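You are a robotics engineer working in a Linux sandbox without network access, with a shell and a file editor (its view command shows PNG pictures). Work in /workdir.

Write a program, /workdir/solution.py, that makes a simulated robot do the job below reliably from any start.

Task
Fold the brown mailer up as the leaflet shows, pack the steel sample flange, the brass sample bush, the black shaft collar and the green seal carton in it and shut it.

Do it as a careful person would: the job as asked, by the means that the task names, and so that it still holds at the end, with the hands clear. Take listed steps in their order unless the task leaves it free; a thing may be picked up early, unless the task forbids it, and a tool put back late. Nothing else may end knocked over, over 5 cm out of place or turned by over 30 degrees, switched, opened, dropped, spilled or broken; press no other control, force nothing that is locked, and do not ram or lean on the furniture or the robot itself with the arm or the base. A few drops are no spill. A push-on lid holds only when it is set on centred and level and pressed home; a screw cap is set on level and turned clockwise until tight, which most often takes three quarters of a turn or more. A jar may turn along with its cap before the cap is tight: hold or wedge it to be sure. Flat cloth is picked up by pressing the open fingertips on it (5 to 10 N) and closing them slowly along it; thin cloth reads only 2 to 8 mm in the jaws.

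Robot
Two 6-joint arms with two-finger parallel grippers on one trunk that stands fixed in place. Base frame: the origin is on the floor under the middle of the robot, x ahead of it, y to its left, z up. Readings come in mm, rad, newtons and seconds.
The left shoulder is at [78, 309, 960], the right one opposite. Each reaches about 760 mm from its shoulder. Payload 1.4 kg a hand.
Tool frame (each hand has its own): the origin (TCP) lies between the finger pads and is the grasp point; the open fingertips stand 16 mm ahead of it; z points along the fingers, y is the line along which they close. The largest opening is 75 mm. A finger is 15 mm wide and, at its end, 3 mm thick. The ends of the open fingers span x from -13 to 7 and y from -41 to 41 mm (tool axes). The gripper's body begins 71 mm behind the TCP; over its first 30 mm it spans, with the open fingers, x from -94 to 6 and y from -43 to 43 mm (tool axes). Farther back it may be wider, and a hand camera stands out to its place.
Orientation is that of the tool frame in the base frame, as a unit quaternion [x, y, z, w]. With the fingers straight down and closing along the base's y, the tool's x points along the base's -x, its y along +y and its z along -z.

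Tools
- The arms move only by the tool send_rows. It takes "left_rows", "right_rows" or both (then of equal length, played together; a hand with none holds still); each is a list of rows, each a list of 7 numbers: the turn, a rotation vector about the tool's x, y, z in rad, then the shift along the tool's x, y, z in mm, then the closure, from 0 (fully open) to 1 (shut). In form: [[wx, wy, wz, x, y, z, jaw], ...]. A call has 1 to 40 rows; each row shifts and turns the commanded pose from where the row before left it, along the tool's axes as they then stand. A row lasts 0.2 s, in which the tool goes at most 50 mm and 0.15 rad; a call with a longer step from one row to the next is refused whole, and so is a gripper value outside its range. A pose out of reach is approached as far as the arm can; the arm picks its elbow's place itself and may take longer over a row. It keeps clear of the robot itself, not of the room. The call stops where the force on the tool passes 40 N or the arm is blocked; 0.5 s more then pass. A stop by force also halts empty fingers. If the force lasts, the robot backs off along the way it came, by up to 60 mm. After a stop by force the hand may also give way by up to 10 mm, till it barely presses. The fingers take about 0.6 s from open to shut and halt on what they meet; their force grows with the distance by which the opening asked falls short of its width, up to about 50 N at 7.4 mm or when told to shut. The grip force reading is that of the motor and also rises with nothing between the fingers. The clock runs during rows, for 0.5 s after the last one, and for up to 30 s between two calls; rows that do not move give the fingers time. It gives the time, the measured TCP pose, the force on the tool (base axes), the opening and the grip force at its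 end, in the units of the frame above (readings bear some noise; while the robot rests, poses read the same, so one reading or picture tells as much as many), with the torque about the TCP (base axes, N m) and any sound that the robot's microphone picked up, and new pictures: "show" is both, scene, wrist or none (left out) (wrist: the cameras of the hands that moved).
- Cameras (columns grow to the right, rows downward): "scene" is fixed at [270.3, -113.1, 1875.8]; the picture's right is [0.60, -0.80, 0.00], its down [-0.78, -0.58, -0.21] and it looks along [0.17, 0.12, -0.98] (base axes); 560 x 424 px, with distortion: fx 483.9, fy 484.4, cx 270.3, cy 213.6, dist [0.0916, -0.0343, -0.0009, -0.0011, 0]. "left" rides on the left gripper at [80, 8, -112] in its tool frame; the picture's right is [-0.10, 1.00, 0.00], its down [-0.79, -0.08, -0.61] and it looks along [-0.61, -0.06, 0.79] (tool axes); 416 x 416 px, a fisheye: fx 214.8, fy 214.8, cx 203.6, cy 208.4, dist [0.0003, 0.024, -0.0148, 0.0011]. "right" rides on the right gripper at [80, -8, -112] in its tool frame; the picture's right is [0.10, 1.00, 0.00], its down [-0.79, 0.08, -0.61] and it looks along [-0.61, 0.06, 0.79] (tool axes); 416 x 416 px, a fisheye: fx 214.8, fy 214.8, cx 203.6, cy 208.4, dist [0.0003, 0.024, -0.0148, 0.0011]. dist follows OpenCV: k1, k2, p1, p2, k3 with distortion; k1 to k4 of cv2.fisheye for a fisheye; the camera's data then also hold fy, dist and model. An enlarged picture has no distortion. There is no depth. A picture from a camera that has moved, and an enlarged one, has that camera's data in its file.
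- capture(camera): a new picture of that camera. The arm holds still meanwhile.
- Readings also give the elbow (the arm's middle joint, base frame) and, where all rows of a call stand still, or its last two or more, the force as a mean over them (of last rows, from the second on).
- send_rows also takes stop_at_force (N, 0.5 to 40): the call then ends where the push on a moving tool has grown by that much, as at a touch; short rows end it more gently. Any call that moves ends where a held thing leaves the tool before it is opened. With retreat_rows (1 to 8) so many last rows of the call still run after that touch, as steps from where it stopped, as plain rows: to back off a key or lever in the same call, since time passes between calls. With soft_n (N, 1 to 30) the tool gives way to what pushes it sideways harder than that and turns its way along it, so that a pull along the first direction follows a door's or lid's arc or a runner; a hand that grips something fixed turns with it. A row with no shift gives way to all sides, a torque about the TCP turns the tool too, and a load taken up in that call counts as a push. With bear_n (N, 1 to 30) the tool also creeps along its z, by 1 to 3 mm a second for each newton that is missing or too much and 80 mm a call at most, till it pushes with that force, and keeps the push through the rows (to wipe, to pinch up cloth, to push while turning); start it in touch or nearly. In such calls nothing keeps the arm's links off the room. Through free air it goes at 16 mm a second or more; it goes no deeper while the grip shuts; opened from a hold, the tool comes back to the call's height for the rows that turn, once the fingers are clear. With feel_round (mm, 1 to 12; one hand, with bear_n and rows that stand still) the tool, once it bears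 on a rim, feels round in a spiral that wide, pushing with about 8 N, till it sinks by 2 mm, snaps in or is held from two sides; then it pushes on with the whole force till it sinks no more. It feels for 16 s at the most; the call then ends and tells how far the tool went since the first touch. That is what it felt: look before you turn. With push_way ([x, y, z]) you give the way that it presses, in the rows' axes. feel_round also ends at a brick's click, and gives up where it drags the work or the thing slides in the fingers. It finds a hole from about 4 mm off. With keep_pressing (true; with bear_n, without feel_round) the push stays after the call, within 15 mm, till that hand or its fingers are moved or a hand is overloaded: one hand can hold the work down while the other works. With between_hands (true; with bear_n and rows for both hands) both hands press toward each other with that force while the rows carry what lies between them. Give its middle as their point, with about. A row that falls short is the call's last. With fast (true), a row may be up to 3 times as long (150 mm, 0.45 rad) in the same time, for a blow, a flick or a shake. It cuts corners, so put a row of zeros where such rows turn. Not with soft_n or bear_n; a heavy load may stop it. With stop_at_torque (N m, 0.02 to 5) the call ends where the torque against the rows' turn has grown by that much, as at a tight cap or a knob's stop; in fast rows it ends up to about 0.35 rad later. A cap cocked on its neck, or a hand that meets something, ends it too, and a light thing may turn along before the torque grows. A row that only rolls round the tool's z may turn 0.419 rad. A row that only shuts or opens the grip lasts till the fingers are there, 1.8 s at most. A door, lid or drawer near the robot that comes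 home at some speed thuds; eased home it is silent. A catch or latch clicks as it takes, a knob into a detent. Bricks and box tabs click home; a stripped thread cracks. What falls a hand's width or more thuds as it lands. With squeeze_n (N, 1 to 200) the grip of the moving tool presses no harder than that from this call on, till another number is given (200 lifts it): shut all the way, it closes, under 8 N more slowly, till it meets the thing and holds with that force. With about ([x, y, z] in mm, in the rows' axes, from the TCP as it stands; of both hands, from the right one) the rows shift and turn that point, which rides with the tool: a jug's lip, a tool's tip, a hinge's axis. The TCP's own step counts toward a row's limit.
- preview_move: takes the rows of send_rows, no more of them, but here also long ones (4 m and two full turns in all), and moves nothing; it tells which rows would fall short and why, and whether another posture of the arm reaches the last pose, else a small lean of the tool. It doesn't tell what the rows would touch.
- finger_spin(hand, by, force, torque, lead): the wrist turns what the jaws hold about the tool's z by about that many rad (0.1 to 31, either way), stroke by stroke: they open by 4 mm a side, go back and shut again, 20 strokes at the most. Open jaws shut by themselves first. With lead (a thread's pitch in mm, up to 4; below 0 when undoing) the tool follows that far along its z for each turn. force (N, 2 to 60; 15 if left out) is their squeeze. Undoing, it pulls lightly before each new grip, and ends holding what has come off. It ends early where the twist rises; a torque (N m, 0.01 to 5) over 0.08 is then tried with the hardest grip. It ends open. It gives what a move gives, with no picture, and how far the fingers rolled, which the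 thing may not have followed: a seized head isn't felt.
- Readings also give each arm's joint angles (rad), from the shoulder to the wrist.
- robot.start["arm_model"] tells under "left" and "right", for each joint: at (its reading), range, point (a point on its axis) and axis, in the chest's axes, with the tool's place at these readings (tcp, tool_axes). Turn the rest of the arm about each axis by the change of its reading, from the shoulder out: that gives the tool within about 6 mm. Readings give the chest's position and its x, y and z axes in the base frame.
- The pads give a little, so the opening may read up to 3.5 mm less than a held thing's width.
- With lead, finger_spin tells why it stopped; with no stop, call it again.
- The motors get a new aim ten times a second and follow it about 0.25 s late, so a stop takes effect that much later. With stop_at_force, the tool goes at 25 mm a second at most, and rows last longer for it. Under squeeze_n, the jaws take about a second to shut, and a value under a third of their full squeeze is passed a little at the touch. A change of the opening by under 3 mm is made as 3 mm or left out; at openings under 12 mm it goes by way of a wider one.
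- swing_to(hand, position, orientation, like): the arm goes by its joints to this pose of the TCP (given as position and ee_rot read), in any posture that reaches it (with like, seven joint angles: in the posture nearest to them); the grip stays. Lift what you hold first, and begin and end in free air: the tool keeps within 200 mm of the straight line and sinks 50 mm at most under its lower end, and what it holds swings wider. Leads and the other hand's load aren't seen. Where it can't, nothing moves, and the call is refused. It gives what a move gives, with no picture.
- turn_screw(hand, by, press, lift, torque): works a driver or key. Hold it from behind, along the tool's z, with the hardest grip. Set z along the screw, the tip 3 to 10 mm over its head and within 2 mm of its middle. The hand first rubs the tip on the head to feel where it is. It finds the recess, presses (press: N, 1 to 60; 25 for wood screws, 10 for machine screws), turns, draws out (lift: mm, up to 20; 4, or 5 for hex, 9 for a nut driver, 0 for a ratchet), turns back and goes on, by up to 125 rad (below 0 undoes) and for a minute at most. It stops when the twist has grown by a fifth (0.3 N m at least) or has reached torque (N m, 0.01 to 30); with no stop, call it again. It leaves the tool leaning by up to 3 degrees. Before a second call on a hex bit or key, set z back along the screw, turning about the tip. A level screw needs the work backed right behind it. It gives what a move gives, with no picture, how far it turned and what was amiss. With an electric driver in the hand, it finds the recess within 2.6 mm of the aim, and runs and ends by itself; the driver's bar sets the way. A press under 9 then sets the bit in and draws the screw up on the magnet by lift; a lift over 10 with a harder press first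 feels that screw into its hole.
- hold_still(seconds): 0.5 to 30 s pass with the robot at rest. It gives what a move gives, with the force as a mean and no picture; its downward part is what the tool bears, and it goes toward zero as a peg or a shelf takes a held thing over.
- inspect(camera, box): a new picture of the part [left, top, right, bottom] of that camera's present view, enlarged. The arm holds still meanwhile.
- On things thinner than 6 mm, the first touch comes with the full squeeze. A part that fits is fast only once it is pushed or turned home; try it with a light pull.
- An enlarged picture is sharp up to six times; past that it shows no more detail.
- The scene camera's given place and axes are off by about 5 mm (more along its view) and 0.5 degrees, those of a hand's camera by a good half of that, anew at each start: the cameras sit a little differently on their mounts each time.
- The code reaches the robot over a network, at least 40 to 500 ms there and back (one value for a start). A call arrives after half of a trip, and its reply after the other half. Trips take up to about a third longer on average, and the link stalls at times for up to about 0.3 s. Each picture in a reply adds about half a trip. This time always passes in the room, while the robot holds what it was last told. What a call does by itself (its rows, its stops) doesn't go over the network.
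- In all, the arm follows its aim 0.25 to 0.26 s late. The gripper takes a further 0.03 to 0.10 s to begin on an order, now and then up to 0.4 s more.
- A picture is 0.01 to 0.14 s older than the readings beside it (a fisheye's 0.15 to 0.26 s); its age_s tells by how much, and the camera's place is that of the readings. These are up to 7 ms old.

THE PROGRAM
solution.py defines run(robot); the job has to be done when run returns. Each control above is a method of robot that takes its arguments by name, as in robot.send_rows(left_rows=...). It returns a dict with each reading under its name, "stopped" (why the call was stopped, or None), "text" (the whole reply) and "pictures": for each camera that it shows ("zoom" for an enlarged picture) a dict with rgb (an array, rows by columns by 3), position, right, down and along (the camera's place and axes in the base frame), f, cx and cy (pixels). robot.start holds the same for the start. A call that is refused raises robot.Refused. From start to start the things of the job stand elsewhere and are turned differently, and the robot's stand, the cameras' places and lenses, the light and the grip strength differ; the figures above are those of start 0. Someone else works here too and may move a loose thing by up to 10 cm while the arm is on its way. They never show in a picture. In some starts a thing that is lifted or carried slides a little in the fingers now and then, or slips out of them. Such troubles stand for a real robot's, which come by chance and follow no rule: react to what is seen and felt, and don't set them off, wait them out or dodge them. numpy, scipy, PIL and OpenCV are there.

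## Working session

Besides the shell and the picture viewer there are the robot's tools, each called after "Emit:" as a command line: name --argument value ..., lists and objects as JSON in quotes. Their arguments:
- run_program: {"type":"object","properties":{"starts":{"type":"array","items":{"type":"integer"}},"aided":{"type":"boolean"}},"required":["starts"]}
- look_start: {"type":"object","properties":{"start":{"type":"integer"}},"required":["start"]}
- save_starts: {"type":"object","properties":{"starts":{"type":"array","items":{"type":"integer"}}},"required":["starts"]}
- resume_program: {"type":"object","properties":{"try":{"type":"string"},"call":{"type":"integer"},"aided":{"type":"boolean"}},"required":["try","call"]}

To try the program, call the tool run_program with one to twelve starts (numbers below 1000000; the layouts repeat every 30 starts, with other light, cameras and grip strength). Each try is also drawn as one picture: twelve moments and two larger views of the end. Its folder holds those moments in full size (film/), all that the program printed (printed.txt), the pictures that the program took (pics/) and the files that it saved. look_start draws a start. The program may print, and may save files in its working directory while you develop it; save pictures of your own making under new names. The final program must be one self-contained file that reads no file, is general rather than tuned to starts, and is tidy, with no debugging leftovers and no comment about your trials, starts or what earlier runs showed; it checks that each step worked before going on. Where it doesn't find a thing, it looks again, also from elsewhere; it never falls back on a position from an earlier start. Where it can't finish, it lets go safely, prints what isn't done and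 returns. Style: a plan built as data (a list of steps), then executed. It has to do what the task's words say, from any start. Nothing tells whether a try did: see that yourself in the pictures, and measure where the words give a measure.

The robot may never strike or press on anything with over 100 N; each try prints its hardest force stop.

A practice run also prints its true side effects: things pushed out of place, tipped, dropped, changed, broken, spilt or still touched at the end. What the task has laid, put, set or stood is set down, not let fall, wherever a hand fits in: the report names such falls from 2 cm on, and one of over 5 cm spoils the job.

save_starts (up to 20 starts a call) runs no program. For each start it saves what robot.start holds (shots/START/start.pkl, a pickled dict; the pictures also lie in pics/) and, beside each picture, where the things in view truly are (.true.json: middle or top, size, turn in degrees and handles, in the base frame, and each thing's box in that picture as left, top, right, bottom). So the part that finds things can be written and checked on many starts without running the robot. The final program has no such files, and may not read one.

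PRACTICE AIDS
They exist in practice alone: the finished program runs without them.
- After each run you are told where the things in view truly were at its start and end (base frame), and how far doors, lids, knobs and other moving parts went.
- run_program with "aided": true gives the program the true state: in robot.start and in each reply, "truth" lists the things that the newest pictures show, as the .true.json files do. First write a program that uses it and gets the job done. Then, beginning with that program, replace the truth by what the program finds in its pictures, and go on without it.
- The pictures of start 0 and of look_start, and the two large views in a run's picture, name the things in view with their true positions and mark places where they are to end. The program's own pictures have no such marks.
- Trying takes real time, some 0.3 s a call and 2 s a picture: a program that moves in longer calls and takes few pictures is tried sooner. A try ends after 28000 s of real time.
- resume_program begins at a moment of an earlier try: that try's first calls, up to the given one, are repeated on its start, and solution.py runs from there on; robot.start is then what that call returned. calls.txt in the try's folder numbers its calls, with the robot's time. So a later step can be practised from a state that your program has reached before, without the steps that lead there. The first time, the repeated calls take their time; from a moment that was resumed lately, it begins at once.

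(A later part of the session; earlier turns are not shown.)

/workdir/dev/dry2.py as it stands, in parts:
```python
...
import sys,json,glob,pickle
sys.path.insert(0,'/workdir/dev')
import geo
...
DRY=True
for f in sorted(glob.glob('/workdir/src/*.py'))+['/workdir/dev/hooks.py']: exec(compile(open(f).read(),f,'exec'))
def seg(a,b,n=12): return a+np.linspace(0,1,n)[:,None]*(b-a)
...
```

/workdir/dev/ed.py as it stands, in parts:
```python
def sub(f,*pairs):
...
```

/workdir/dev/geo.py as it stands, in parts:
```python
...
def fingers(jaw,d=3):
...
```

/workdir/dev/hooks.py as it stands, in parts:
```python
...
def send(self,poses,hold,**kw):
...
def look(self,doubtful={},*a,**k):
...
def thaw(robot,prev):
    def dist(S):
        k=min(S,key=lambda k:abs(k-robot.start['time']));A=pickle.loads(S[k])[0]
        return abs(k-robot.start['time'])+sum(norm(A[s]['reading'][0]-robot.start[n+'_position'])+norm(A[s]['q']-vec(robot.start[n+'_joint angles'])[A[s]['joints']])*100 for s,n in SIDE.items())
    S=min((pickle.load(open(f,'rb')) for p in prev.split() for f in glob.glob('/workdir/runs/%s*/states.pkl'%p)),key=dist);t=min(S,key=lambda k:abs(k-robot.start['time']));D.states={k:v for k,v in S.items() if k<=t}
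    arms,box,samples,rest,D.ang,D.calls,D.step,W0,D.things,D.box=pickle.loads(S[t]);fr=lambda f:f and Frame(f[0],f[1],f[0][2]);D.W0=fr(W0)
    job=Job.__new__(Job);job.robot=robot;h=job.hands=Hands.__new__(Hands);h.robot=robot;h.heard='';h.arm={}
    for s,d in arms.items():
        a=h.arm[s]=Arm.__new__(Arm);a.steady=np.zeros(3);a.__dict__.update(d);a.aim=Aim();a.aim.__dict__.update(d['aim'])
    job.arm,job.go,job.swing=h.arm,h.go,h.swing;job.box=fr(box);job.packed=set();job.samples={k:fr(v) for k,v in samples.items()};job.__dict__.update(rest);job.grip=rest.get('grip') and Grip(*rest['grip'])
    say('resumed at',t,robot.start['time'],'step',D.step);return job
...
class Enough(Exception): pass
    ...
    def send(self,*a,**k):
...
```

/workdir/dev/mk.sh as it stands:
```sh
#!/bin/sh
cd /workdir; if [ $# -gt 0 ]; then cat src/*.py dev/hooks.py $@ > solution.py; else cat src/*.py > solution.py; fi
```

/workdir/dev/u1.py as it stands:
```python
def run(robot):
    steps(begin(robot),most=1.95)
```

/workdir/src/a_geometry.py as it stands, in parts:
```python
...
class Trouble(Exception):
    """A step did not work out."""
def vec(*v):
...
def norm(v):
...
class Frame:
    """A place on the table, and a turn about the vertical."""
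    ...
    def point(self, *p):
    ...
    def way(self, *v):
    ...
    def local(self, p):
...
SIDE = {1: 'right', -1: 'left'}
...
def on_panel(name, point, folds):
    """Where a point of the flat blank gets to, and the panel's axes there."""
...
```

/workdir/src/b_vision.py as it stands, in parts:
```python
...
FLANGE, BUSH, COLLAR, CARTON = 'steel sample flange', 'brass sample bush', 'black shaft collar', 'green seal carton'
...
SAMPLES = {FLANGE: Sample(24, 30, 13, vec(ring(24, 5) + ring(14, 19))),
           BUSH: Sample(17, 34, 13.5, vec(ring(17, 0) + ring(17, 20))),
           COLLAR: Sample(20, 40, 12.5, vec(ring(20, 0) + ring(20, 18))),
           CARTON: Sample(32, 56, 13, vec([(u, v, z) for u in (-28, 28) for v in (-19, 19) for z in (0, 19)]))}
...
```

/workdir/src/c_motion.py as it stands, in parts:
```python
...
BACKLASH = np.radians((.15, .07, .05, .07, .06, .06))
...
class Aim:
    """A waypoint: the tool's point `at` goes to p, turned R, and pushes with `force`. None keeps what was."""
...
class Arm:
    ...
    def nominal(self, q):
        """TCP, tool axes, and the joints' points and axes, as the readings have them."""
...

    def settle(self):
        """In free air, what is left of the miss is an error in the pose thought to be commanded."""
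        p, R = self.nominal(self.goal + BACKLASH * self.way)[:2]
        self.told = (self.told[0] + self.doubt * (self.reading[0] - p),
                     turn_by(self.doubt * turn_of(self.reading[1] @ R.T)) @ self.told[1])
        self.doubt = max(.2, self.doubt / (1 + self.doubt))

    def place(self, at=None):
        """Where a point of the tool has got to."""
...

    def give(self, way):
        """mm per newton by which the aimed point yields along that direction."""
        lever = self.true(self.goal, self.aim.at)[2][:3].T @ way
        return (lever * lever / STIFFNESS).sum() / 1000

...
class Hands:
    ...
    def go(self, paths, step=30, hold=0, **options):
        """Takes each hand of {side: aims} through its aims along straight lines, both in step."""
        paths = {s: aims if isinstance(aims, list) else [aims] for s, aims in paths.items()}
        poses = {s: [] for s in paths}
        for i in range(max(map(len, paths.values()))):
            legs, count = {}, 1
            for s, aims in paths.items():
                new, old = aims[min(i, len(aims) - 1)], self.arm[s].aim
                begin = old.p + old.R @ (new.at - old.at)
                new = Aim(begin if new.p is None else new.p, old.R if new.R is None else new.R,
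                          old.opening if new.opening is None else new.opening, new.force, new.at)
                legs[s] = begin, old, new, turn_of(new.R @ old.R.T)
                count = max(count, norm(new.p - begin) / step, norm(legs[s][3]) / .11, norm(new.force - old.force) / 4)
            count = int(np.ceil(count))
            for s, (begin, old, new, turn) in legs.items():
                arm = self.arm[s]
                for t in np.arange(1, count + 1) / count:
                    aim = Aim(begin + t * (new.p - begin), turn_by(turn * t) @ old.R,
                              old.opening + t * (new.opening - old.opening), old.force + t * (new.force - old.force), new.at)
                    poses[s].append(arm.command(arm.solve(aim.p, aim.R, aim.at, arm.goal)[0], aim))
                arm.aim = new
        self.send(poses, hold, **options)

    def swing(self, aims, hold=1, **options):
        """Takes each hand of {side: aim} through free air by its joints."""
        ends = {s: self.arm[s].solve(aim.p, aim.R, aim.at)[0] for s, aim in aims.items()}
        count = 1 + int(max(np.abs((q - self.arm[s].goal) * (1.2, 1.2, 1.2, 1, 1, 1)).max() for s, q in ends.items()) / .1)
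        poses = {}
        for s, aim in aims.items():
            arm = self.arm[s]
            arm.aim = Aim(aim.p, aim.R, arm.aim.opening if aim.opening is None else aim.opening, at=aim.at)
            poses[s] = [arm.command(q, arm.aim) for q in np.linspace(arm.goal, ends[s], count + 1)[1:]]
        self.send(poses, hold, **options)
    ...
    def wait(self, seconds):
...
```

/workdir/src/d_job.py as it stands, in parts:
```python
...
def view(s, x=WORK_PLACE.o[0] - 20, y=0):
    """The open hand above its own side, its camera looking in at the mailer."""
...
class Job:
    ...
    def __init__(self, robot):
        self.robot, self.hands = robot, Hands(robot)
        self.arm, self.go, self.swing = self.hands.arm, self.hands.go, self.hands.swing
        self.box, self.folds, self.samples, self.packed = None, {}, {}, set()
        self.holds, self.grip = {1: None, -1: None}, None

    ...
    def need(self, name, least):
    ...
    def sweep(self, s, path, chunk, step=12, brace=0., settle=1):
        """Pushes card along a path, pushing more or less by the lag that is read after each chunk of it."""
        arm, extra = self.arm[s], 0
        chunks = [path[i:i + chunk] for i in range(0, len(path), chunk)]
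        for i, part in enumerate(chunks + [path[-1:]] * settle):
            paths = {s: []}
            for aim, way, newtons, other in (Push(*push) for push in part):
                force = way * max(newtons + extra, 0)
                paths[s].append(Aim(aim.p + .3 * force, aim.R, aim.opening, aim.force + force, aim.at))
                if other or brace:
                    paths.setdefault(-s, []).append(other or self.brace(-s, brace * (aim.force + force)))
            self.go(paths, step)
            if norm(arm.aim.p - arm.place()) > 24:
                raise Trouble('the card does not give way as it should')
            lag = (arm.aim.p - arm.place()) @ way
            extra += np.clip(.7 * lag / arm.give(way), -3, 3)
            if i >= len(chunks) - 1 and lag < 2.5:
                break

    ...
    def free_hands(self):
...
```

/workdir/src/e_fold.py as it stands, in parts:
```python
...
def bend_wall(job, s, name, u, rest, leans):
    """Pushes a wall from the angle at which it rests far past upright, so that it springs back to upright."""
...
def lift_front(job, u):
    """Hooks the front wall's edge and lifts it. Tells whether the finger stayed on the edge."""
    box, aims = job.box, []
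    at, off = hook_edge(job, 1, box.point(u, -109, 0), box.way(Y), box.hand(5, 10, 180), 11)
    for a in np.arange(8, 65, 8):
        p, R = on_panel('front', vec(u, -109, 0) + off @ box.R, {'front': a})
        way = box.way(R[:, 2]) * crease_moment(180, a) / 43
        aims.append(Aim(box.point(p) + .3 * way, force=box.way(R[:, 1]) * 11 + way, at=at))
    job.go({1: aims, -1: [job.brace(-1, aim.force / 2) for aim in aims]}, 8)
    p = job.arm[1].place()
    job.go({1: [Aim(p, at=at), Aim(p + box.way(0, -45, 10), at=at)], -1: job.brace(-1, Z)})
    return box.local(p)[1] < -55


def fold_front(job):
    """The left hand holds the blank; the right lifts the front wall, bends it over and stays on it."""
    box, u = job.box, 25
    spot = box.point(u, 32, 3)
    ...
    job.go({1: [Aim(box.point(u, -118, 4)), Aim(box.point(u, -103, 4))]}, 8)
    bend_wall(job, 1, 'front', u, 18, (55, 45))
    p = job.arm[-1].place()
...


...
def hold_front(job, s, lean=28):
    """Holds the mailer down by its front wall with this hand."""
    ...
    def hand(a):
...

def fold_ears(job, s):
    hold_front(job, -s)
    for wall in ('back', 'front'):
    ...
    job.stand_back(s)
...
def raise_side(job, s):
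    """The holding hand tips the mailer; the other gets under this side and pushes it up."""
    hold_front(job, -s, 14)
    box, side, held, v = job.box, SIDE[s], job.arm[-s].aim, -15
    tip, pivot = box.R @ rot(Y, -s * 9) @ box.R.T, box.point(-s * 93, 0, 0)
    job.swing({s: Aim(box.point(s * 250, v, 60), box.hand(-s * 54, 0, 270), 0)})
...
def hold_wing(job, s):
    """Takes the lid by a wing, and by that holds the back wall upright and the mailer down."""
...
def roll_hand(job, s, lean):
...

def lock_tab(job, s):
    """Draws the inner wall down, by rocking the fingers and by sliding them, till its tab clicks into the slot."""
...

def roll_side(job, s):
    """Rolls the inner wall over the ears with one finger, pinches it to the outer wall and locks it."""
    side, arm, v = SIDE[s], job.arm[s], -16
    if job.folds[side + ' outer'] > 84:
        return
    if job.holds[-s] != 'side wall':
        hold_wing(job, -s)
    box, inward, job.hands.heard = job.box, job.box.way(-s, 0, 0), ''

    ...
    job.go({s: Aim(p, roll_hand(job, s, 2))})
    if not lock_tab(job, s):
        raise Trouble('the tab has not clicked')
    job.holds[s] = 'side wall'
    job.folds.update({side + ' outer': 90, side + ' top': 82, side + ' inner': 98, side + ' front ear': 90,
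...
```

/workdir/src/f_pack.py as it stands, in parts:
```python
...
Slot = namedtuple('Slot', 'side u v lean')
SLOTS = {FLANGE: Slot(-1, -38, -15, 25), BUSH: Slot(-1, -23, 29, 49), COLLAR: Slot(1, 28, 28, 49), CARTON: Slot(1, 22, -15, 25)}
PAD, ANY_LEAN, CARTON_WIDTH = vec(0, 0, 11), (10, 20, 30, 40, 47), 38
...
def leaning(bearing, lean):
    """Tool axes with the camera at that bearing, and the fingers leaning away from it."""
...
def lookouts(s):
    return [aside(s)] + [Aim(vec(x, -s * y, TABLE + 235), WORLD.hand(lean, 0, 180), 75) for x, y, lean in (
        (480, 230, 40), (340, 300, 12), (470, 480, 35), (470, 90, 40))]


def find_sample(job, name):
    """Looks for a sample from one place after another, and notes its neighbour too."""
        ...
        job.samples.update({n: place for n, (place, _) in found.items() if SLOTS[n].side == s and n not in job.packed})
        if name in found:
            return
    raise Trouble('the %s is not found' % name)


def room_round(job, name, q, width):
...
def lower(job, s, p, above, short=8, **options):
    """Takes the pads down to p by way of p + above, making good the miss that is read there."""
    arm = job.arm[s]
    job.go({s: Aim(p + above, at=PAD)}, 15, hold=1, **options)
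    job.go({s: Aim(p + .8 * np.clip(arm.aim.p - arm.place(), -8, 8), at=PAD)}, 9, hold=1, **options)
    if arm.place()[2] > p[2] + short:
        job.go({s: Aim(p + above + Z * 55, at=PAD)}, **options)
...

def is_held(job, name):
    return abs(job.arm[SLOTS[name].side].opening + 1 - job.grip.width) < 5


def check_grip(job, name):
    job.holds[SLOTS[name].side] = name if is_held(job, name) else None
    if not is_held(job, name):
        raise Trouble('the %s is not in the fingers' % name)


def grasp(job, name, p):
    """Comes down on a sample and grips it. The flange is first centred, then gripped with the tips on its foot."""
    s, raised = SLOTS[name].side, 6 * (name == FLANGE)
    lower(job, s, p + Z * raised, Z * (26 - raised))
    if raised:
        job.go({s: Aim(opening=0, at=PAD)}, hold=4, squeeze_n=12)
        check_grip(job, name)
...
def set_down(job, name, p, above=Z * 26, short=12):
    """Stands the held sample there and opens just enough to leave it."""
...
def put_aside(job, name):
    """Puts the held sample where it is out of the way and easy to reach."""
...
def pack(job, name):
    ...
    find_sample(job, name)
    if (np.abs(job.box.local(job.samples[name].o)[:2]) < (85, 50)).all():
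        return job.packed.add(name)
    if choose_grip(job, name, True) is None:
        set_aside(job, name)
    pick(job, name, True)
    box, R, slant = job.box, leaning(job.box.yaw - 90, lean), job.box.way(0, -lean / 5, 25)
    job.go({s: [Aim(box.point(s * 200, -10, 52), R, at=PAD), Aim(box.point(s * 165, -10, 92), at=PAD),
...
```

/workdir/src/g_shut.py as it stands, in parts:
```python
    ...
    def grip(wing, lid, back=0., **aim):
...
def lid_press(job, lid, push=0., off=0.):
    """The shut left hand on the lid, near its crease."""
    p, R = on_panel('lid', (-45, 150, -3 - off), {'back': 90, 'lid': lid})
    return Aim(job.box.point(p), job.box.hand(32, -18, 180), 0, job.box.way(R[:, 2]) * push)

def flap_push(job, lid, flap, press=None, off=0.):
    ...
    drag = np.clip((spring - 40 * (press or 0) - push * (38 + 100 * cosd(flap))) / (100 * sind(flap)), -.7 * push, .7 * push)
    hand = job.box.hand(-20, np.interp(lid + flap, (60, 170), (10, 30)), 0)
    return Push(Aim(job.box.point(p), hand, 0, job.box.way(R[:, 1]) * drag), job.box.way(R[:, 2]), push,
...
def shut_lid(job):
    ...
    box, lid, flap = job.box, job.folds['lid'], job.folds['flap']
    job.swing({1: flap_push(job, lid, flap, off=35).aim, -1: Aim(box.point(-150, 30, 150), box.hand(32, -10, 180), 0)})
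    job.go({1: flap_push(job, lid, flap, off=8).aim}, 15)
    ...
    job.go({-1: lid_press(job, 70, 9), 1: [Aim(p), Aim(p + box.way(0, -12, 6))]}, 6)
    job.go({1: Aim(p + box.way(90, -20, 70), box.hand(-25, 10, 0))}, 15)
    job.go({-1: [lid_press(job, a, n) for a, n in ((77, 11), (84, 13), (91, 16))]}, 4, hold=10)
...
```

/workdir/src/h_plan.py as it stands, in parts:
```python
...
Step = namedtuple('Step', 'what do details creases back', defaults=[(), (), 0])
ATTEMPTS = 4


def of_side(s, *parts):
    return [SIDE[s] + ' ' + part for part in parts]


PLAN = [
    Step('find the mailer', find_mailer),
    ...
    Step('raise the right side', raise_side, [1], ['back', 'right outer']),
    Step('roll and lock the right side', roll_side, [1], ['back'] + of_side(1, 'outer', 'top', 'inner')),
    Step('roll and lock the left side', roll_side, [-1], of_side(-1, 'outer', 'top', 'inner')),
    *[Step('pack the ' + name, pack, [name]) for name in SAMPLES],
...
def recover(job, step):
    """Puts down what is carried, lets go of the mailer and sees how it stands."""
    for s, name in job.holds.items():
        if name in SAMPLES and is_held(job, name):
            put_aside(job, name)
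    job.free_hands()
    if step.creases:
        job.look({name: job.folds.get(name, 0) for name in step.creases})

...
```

```bash
cd /workdir; cat dev/ed.py; cat > /tmp/e1.py <<'E'
import sys;sys.path.insert(0,'/workdir/dev')
from ed import sub
sub('src/c_motion.py',
('''    def settle(self):
''','''    def astray(self):
        """Whether the hand stands farther from its goal than friction explains."""
        return norm(self.reading[0] - self.nominal(self.goal + BACKLASH * self.way)[0]) > 9

    def settle(self):
'''),
('''    def give(self, way):''','''    def lag(self):
        return self.aim.p - self.place()

    def give(self, way):'''),
('''        self.send(poses, hold, **options)
        for s in aims:
            self.arm[s].settle()
''','''        self.send(poses, hold, **options)
        if any(self.arm[s].astray() for s in aims):
            self.wait(.5)
        for s in aims:
            arm = self.arm[s]
            if arm.astray():
                arm.doubt = 1.
                arm.settle()
                self.send({s: poses[s][-1:]}, 1, **options)
            arm.settle()
'''))
sub('src/d_job.py',
('''self.packed = None, {}, {}, set()
        self.holds, self.grip = {1: None, -1: None}, None''','''self.packed = None, {}, {}, set()
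        self.holds, self.grip, self.locked = {1: None, -1: None}, None, set()'''),
('''            if norm(arm.aim.p - arm.place()) > 24:
                raise Trouble('the card does not give way as it should')
            lag = (arm.aim.p - arm.place()) @ way
''','''            if norm(arm.lag()) > 24 or other and norm(self.arm[-s].lag()) > 14:
                raise Trouble('the card does not give way as it should')
            lag = arm.lag() @ way
'''))
sub('src/e_fold.py',
('''    """Hooks the front wall's edge and lifts it. Tells whether the finger stayed on the edge."""''',
 '''    """Hooks the front wall's edge and lifts it. Tells whether the finger stayed with the wall."""'''),
('''    return box.local(p)[1] < -55
''','''    _, v, z = box.local(p)
    reached = np.degrees(np.arctan2(z, -51.5 - v))
    if reached < 108:
        job.folds['front'] = .6 * (reached - 13)
    return reached < 108
'''),
("bend_wall(job, 1, 'front', u, 18, (55, 45))","bend_wall(job, 1, 'front', u, np.clip(job.folds.get('front', 0) - 6, 18, 45), (55, 45))"),
('''def fold_ears(job, s):
    hold_front''','''def is_raised(job, s):
    return job.folds.get(SIDE[s] + ' outer', 0) > 30


def fold_ears(job, s):
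    if is_raised(job, s):
        return
    hold_front'''),
('''pushes it up."""
    hold_front(job, -s, 14)''','''pushes it up."""
    if is_raised(job, s):
        return
    hold_front(job, -s, 14)'''),
(('def lock_tab(job, s):','def roll_side'),'''def lock_tab(job, s, p):
    """Draws the inner wall down, by rocking the fingers and by sliding them ever harder, till its tab clicks home."""
    arm = job.arm[s]
    job.go({s: Aim(arm.place(), opening=0)}, hold=2, squeeze_n=200)
    job.go({s: Aim(arm.aim.p, roll_hand(job, s, -8), force=-Z * 10)}, hold=2)
    for squeeze in (9, 15, 21, 27):
        if 'click' in job.hands.heard:
            break
        if arm.place()[2] < p[2] - 4:
            job.go({s: Aim(arm.place(), opening=14)}, hold=2, squeeze_n=200)
            job.go({s: Aim(vec(*arm.aim.p[:2], p[2] + 3))}, 8)
        job.go({s: Aim(arm.place(), roll_hand(job, s, -2), 0)}, hold=4, squeeze_n=squeeze)
        job.go({s: Aim(arm.aim.p - Z * 9, force=-Z * (squeeze + 3))}, hold=3)
    job.go({s: Aim(arm.place(), roll_hand(job, s, 0), force=-Z * 12)}, hold=2, squeeze_n=200)
    if 'click' not in job.hands.heard:
        raise Trouble('the tab has not clicked')
    job.locked.add(s)


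'''),
('''    if job.folds[side + ' outer'] > 84:
        return
    if job.holds[-s] != 'side wall':
        hold_wing(job, -s)
''','''    if s in job.locked:
        return
    if job.holds[-s] != 'side wall':
        hold_wing(job, -s)
        job.look({side + ' outer': job.folds[side + ' outer']})
        job.need(side + ' outer', 22)
'''),
('''    if not lock_tab(job, s):
        raise Trouble('the tab has not clicked')
''','''    lock_tab(job, s, p)
'''))
sub('src/f_pack.py',
("Slot(-1, -38, -15, 25), BUSH: Slot(-1, -23, 29, 49), COLLAR: Slot(1, 28, 28, 49), CARTON: Slot(1, 22, -15, 25)}",
 "Slot(-1, -38, -16, 25), BUSH: Slot(-1, -23, 30, 49), COLLAR: Slot(1, 28, 29, 49), CARTON: Slot(1, 22, -19, 23)}"),
('''        (480, 230, 40), (340, 300, 12), (470, 480, 35), (470, 90, 40))]''','''        (480, 230, 40), (340, 300, 12), (470, 480, 35), (470, 90, 40))] + [view(s)]'''),
('''        if name in found:
            return
    raise Trouble('the %s is not found' % name)
''','''        if name in found:
            return
    if not is_inside(job, name):
        raise Trouble('the %s is not found' % name)
'''),
('''def find_sample(job, name):''','''def is_inside(job, name):
    """Whether a sample was last seen, or last held, within the walls of the folded mailer."""
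    return job.locked and name in job.samples and (np.abs(job.box.local(job.samples[name].o)[:2]) < (85, 50)).all()


def find_sample(job, name):'''),
('''making good the miss that is read there."""
    arm = job.arm[s]
    job.go({s: Aim(p + above, at=PAD)}, 15, hold=1, **options)
    job.go({s: Aim(p + .8 * np.clip(arm.aim.p - arm.place(), -8, 8), at=PAD)}, 9, hold=1, **options)
''','''making good the lag that is read on the way."""
    arm = job.arm[s]
    for stages, step in (([above], 15), ([Z * 7, Z * 0], 9)):
        lag = .8 * np.clip(arm.lag(), -8, 8)
        job.go({s: [Aim(p + lag + stage, at=PAD) for stage in stages]}, step, hold=1, **options)
'''),
('''    if (np.abs(job.box.local(job.samples[name].o)[:2]) < (85, 50)).all():
''','''    if is_inside(job, name):
'''),
(("    box, R, slant = job.box, leaning","    job.packed.add(name)\n    p ="),'''    job.go({s: Aim(job.box.point(s * 200, -10, 52), leaning(job.box.yaw - 90, lean), at=PAD)}, 25, hold=1, carrying=True)
    job.look({'lid': job.folds['lid']})
    check_grip(job, name)
    box, slant = job.box, job.box.way(0, -max(v, 0) / 3, 25)
    job.go({s: [Aim(box.point(s * 165, -10, 92), leaning(box.yaw - 90, lean), at=PAD),
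                Aim(box.point(u, min(v, 10), 92), at=PAD)]}, 25, carrying=True)
    set_down(job, name, box.point(u, v, 3), slant, 24)
'''))
sub('src/g_shut.py',
("on_panel('lid', (-45, 150, -3 - off)","on_panel('lid', (-4, 150, -3 - off)"),
("job.box.hand(32, -18, 180), 0, job.box.way","job.box.hand(42, -20, 180), 0, job.box.way"),
("job.box.hand(-20, np.interp(lid + flap","job.box.hand(-28, np.interp(lid + flap"),
("box.hand(32, -10, 180), 0)})","box.hand(42, -10, 180), 0)})"),
("box.hand(-25, 10, 0))}, 15)","box.hand(-30, 10, 0))}, 15)"))
sub('src/h_plan.py',
("['back'] + of_side(1, 'outer', 'top', 'inner')),","['back', 'right outer', 'right top', 'right inner'], back=4),"),
("of_side(-1, 'outer', 'top', 'inner')),","['left outer', 'left top', 'left inner'], back=5),"),
('''def of_side(s, *parts):
    return [SIDE[s] + ' ' + part for part in parts]


''',''),
('''ATTEMPTS = 4


''','''ATTEMPTS = 4
'''),
('''            put_aside(job, name)
''','''            put_aside(job, name)
        elif name in SAMPLES:
            job.samples[name], job.holds[s] = Frame(job.arm[s].place(PAD), 0), None
'''))
sub('dev/hooks.py',("job.packed=set();","job.packed=set();job.locked=set();"))
E
python3 /tmp/e1.py; sed -n '/^def check_grip/,/^def grasp/p' src/f_pack.py; python3 dev/dry2.py dev/u1.py 18 2>&1 | tail -50 | cut -c1-200
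```

```text
def sub(f,*pairs):
    f='/workdir/'+f;s=open(f).read()
    for a,b in pairs:
        if isinstance(a,tuple): i=s.index(a[0]);j=s.index(a[1],i) if a[1] else len(s);s=s[:i]+b+s[j:]
        else: assert s.count(a)==1,(f,a,s.count(a));s=s.replace(a,b)
    open(f,'w').write(s)
def check_grip(job, name):
    job.holds[SLOTS[name].side] = name if is_held(job, name) else None
    if not is_held(job, name):
        raise Trouble('the %s is not in the fingers' % name)


def grasp(job, name, p):
  ~r attempt:46/calibrate:156 g485 h99 t118 x238..605 j0.16 l9 m99  
== c2 t0 2 calibrate the left hand
  ~l attempt:46/calibrate:156 g403 h99 t54 x317..632 j0.31 l0 m99  
  ~l attempt:46/calibrate:156 g428 h99 t60 x242..626 j0.40 l0 m99  
== c3 t0 3 clear the right of the table
== c3 t0 4 clear the left of the table
  l set_aside:160/put_aside:152 g475 h99 t53 x240..639 j0.52 l0 m99  
  l set_down:138/lower:81 g613 h99 t44 x434..639 j0.77 l0 m99  
  l set_down:138/lower:81 g614 h99 t18 x434..639 j0.78 l0 m99  
  l put_aside:153/set_down:140 g618 h99 t18 x434..639 j0.83 l0 m99  
  l set_aside:160/put_aside:154 g607 h99 t43 x437..639 j0.64 l0 m99  
  ~l set_aside:159/pick:120 g472 h99 t92 x208..639 j0.52 l0 m99  
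== c3 t0 5 bring the blank to the work place
== c3 t0 6 fold the front wall up
== c3 t0 7 fold the back wall up
== c3 t0 8 turn the mailer
  l attempt:46/turn_mailer:170 g162 h99 t74 x186..386 j0.73 l0 m99  
  l attempt:46/turn_mailer:179 g206 h99 t31 x204..427 j0.90 l0 m-1  
== c3 t0 9 fold the right ears in
  ~r fold_ears:224/fold_ear:206 g226 h99 t23 x238..434 j0.40 l0 m99  
== c3 t0 10 fold the left ears in
  ~l fold_ears:224/fold_ear:206 g226 h99 t23 x238..434 j0.40 l0 m99  
== c3 t0 11 raise the left side
== c3 t0 12 raise the right side
== c3 t0 13 roll and lock the right side
  ~l roll_side:311/hold_wing:273 g173 h99 t139 x342..634 j0.13 l0 m99  
  l roll_side:311/hold_wing:274 g250 h99 t95 x452..630 j0.22 l0 m99  
  l hold_wing:275/pinch:145 g250 h99 t97 x454..621 j0.47 l0 m99  
  l roll_side:311/hold_wing:276 g245 h99 t97 x373..621 j0.47 l0 m99  
== c3 t0 14 roll and lock the left side
  l roll_side:340/lock_tab:290 g32 h9 t29 x216..434 j0.94 l0 m22  
== c3 t0 15 pack the steel sample flange
  ~l pack:187/pick:120 g473 h99 t94 x280..621 j0.81 l0 m99  
  l pack:187/pick:128 g499 h99 t65 x415..621 j1.03 l0 m99  
  l grasp:102/lower:81 g500 h99 t44 x415..621 j1.05 l0 m99  
  l grasp:102/lower:81 g501 h99 t24 x414..621 j1.08 l0 m99  
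  l pick:130/grasp:110 g500 h99 t29 x415..620 j1.06 l0 m99  
== c3 t0 16 pack the brass sample bush
== c3 t0 17 pack the black shaft collar
== c3 t0 18 pack the green seal carton
== c3 t0 19 fold the left wing in
== c3 t0 20 fold the right wing in
== c3 t0 21 fold the flap
== c3 t0 22 shut the lid
  ~rl attempt:46/shut_lid:90 g156 h88 t155 x337..548 j0.48 l0 m99 r.fl:8 
  l attempt:46/shut_lid:101 g140 h71 t67 x351..556 j0.74 l0 m7  
  l attempt:46/shut_lid:102 g140 h62 t67 x362..555 j0.66 l0 m7  
  ~rl shut_lid:103/stand_back:80 g131 h42 t138 x267..544 j0.59 l0 m99 l.lid:-1 l.fl:-1 
The mailer is folded, packed and shut.
== c3 t0 end
```

```bash
cd /workdir; cat > /tmp/e2.py <<'E'
import sys;sys.path.insert(0,'/workdir/dev')
from ed import sub
sub('src/f_pack.py',
(('def is_held(job, name):','def grasp'),'''def is_held(job, name):
    """Whether a sample is in the fingers. One that has left them is taken to lie below the hand."""
    s = SLOTS[name].side
    held = abs(job.arm[s].opening + 1 - job.grip.width) < 5
    if job.holds[s] == name and not held:
        job.samples[name] = Frame(job.arm[s].place(PAD), 0)
    job.holds[s] = name if held else None
    return held


def check_grip(job, name):
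    if not is_held(job, name):
        raise Trouble('the %s is not in the fingers' % name)


'''))
sub('src/h_plan.py',
(('    for s, name in job.holds.items():','    job.free_hands()'),'''    for name in list(job.holds.values()):
        if name in SAMPLES and is_held(job, name):
            put_aside(job, name)
'''))
E
python3 /tmp/e2.py; python3 dev/dry2.py dev/u1.py 3 2>&1 | tail -3 | cut -c1-200; sh dev/mk.sh dev/u1.py; cp -r src bak/src_060
```

```text
  ~rl shut_lid:103/stand_back:80 g131 h42 t138 x267..544 j0.59 l0 m99 l.lid:-1 l.fl:-1 
The mailer is folded, packed and shut.
== c3 t0 end
```

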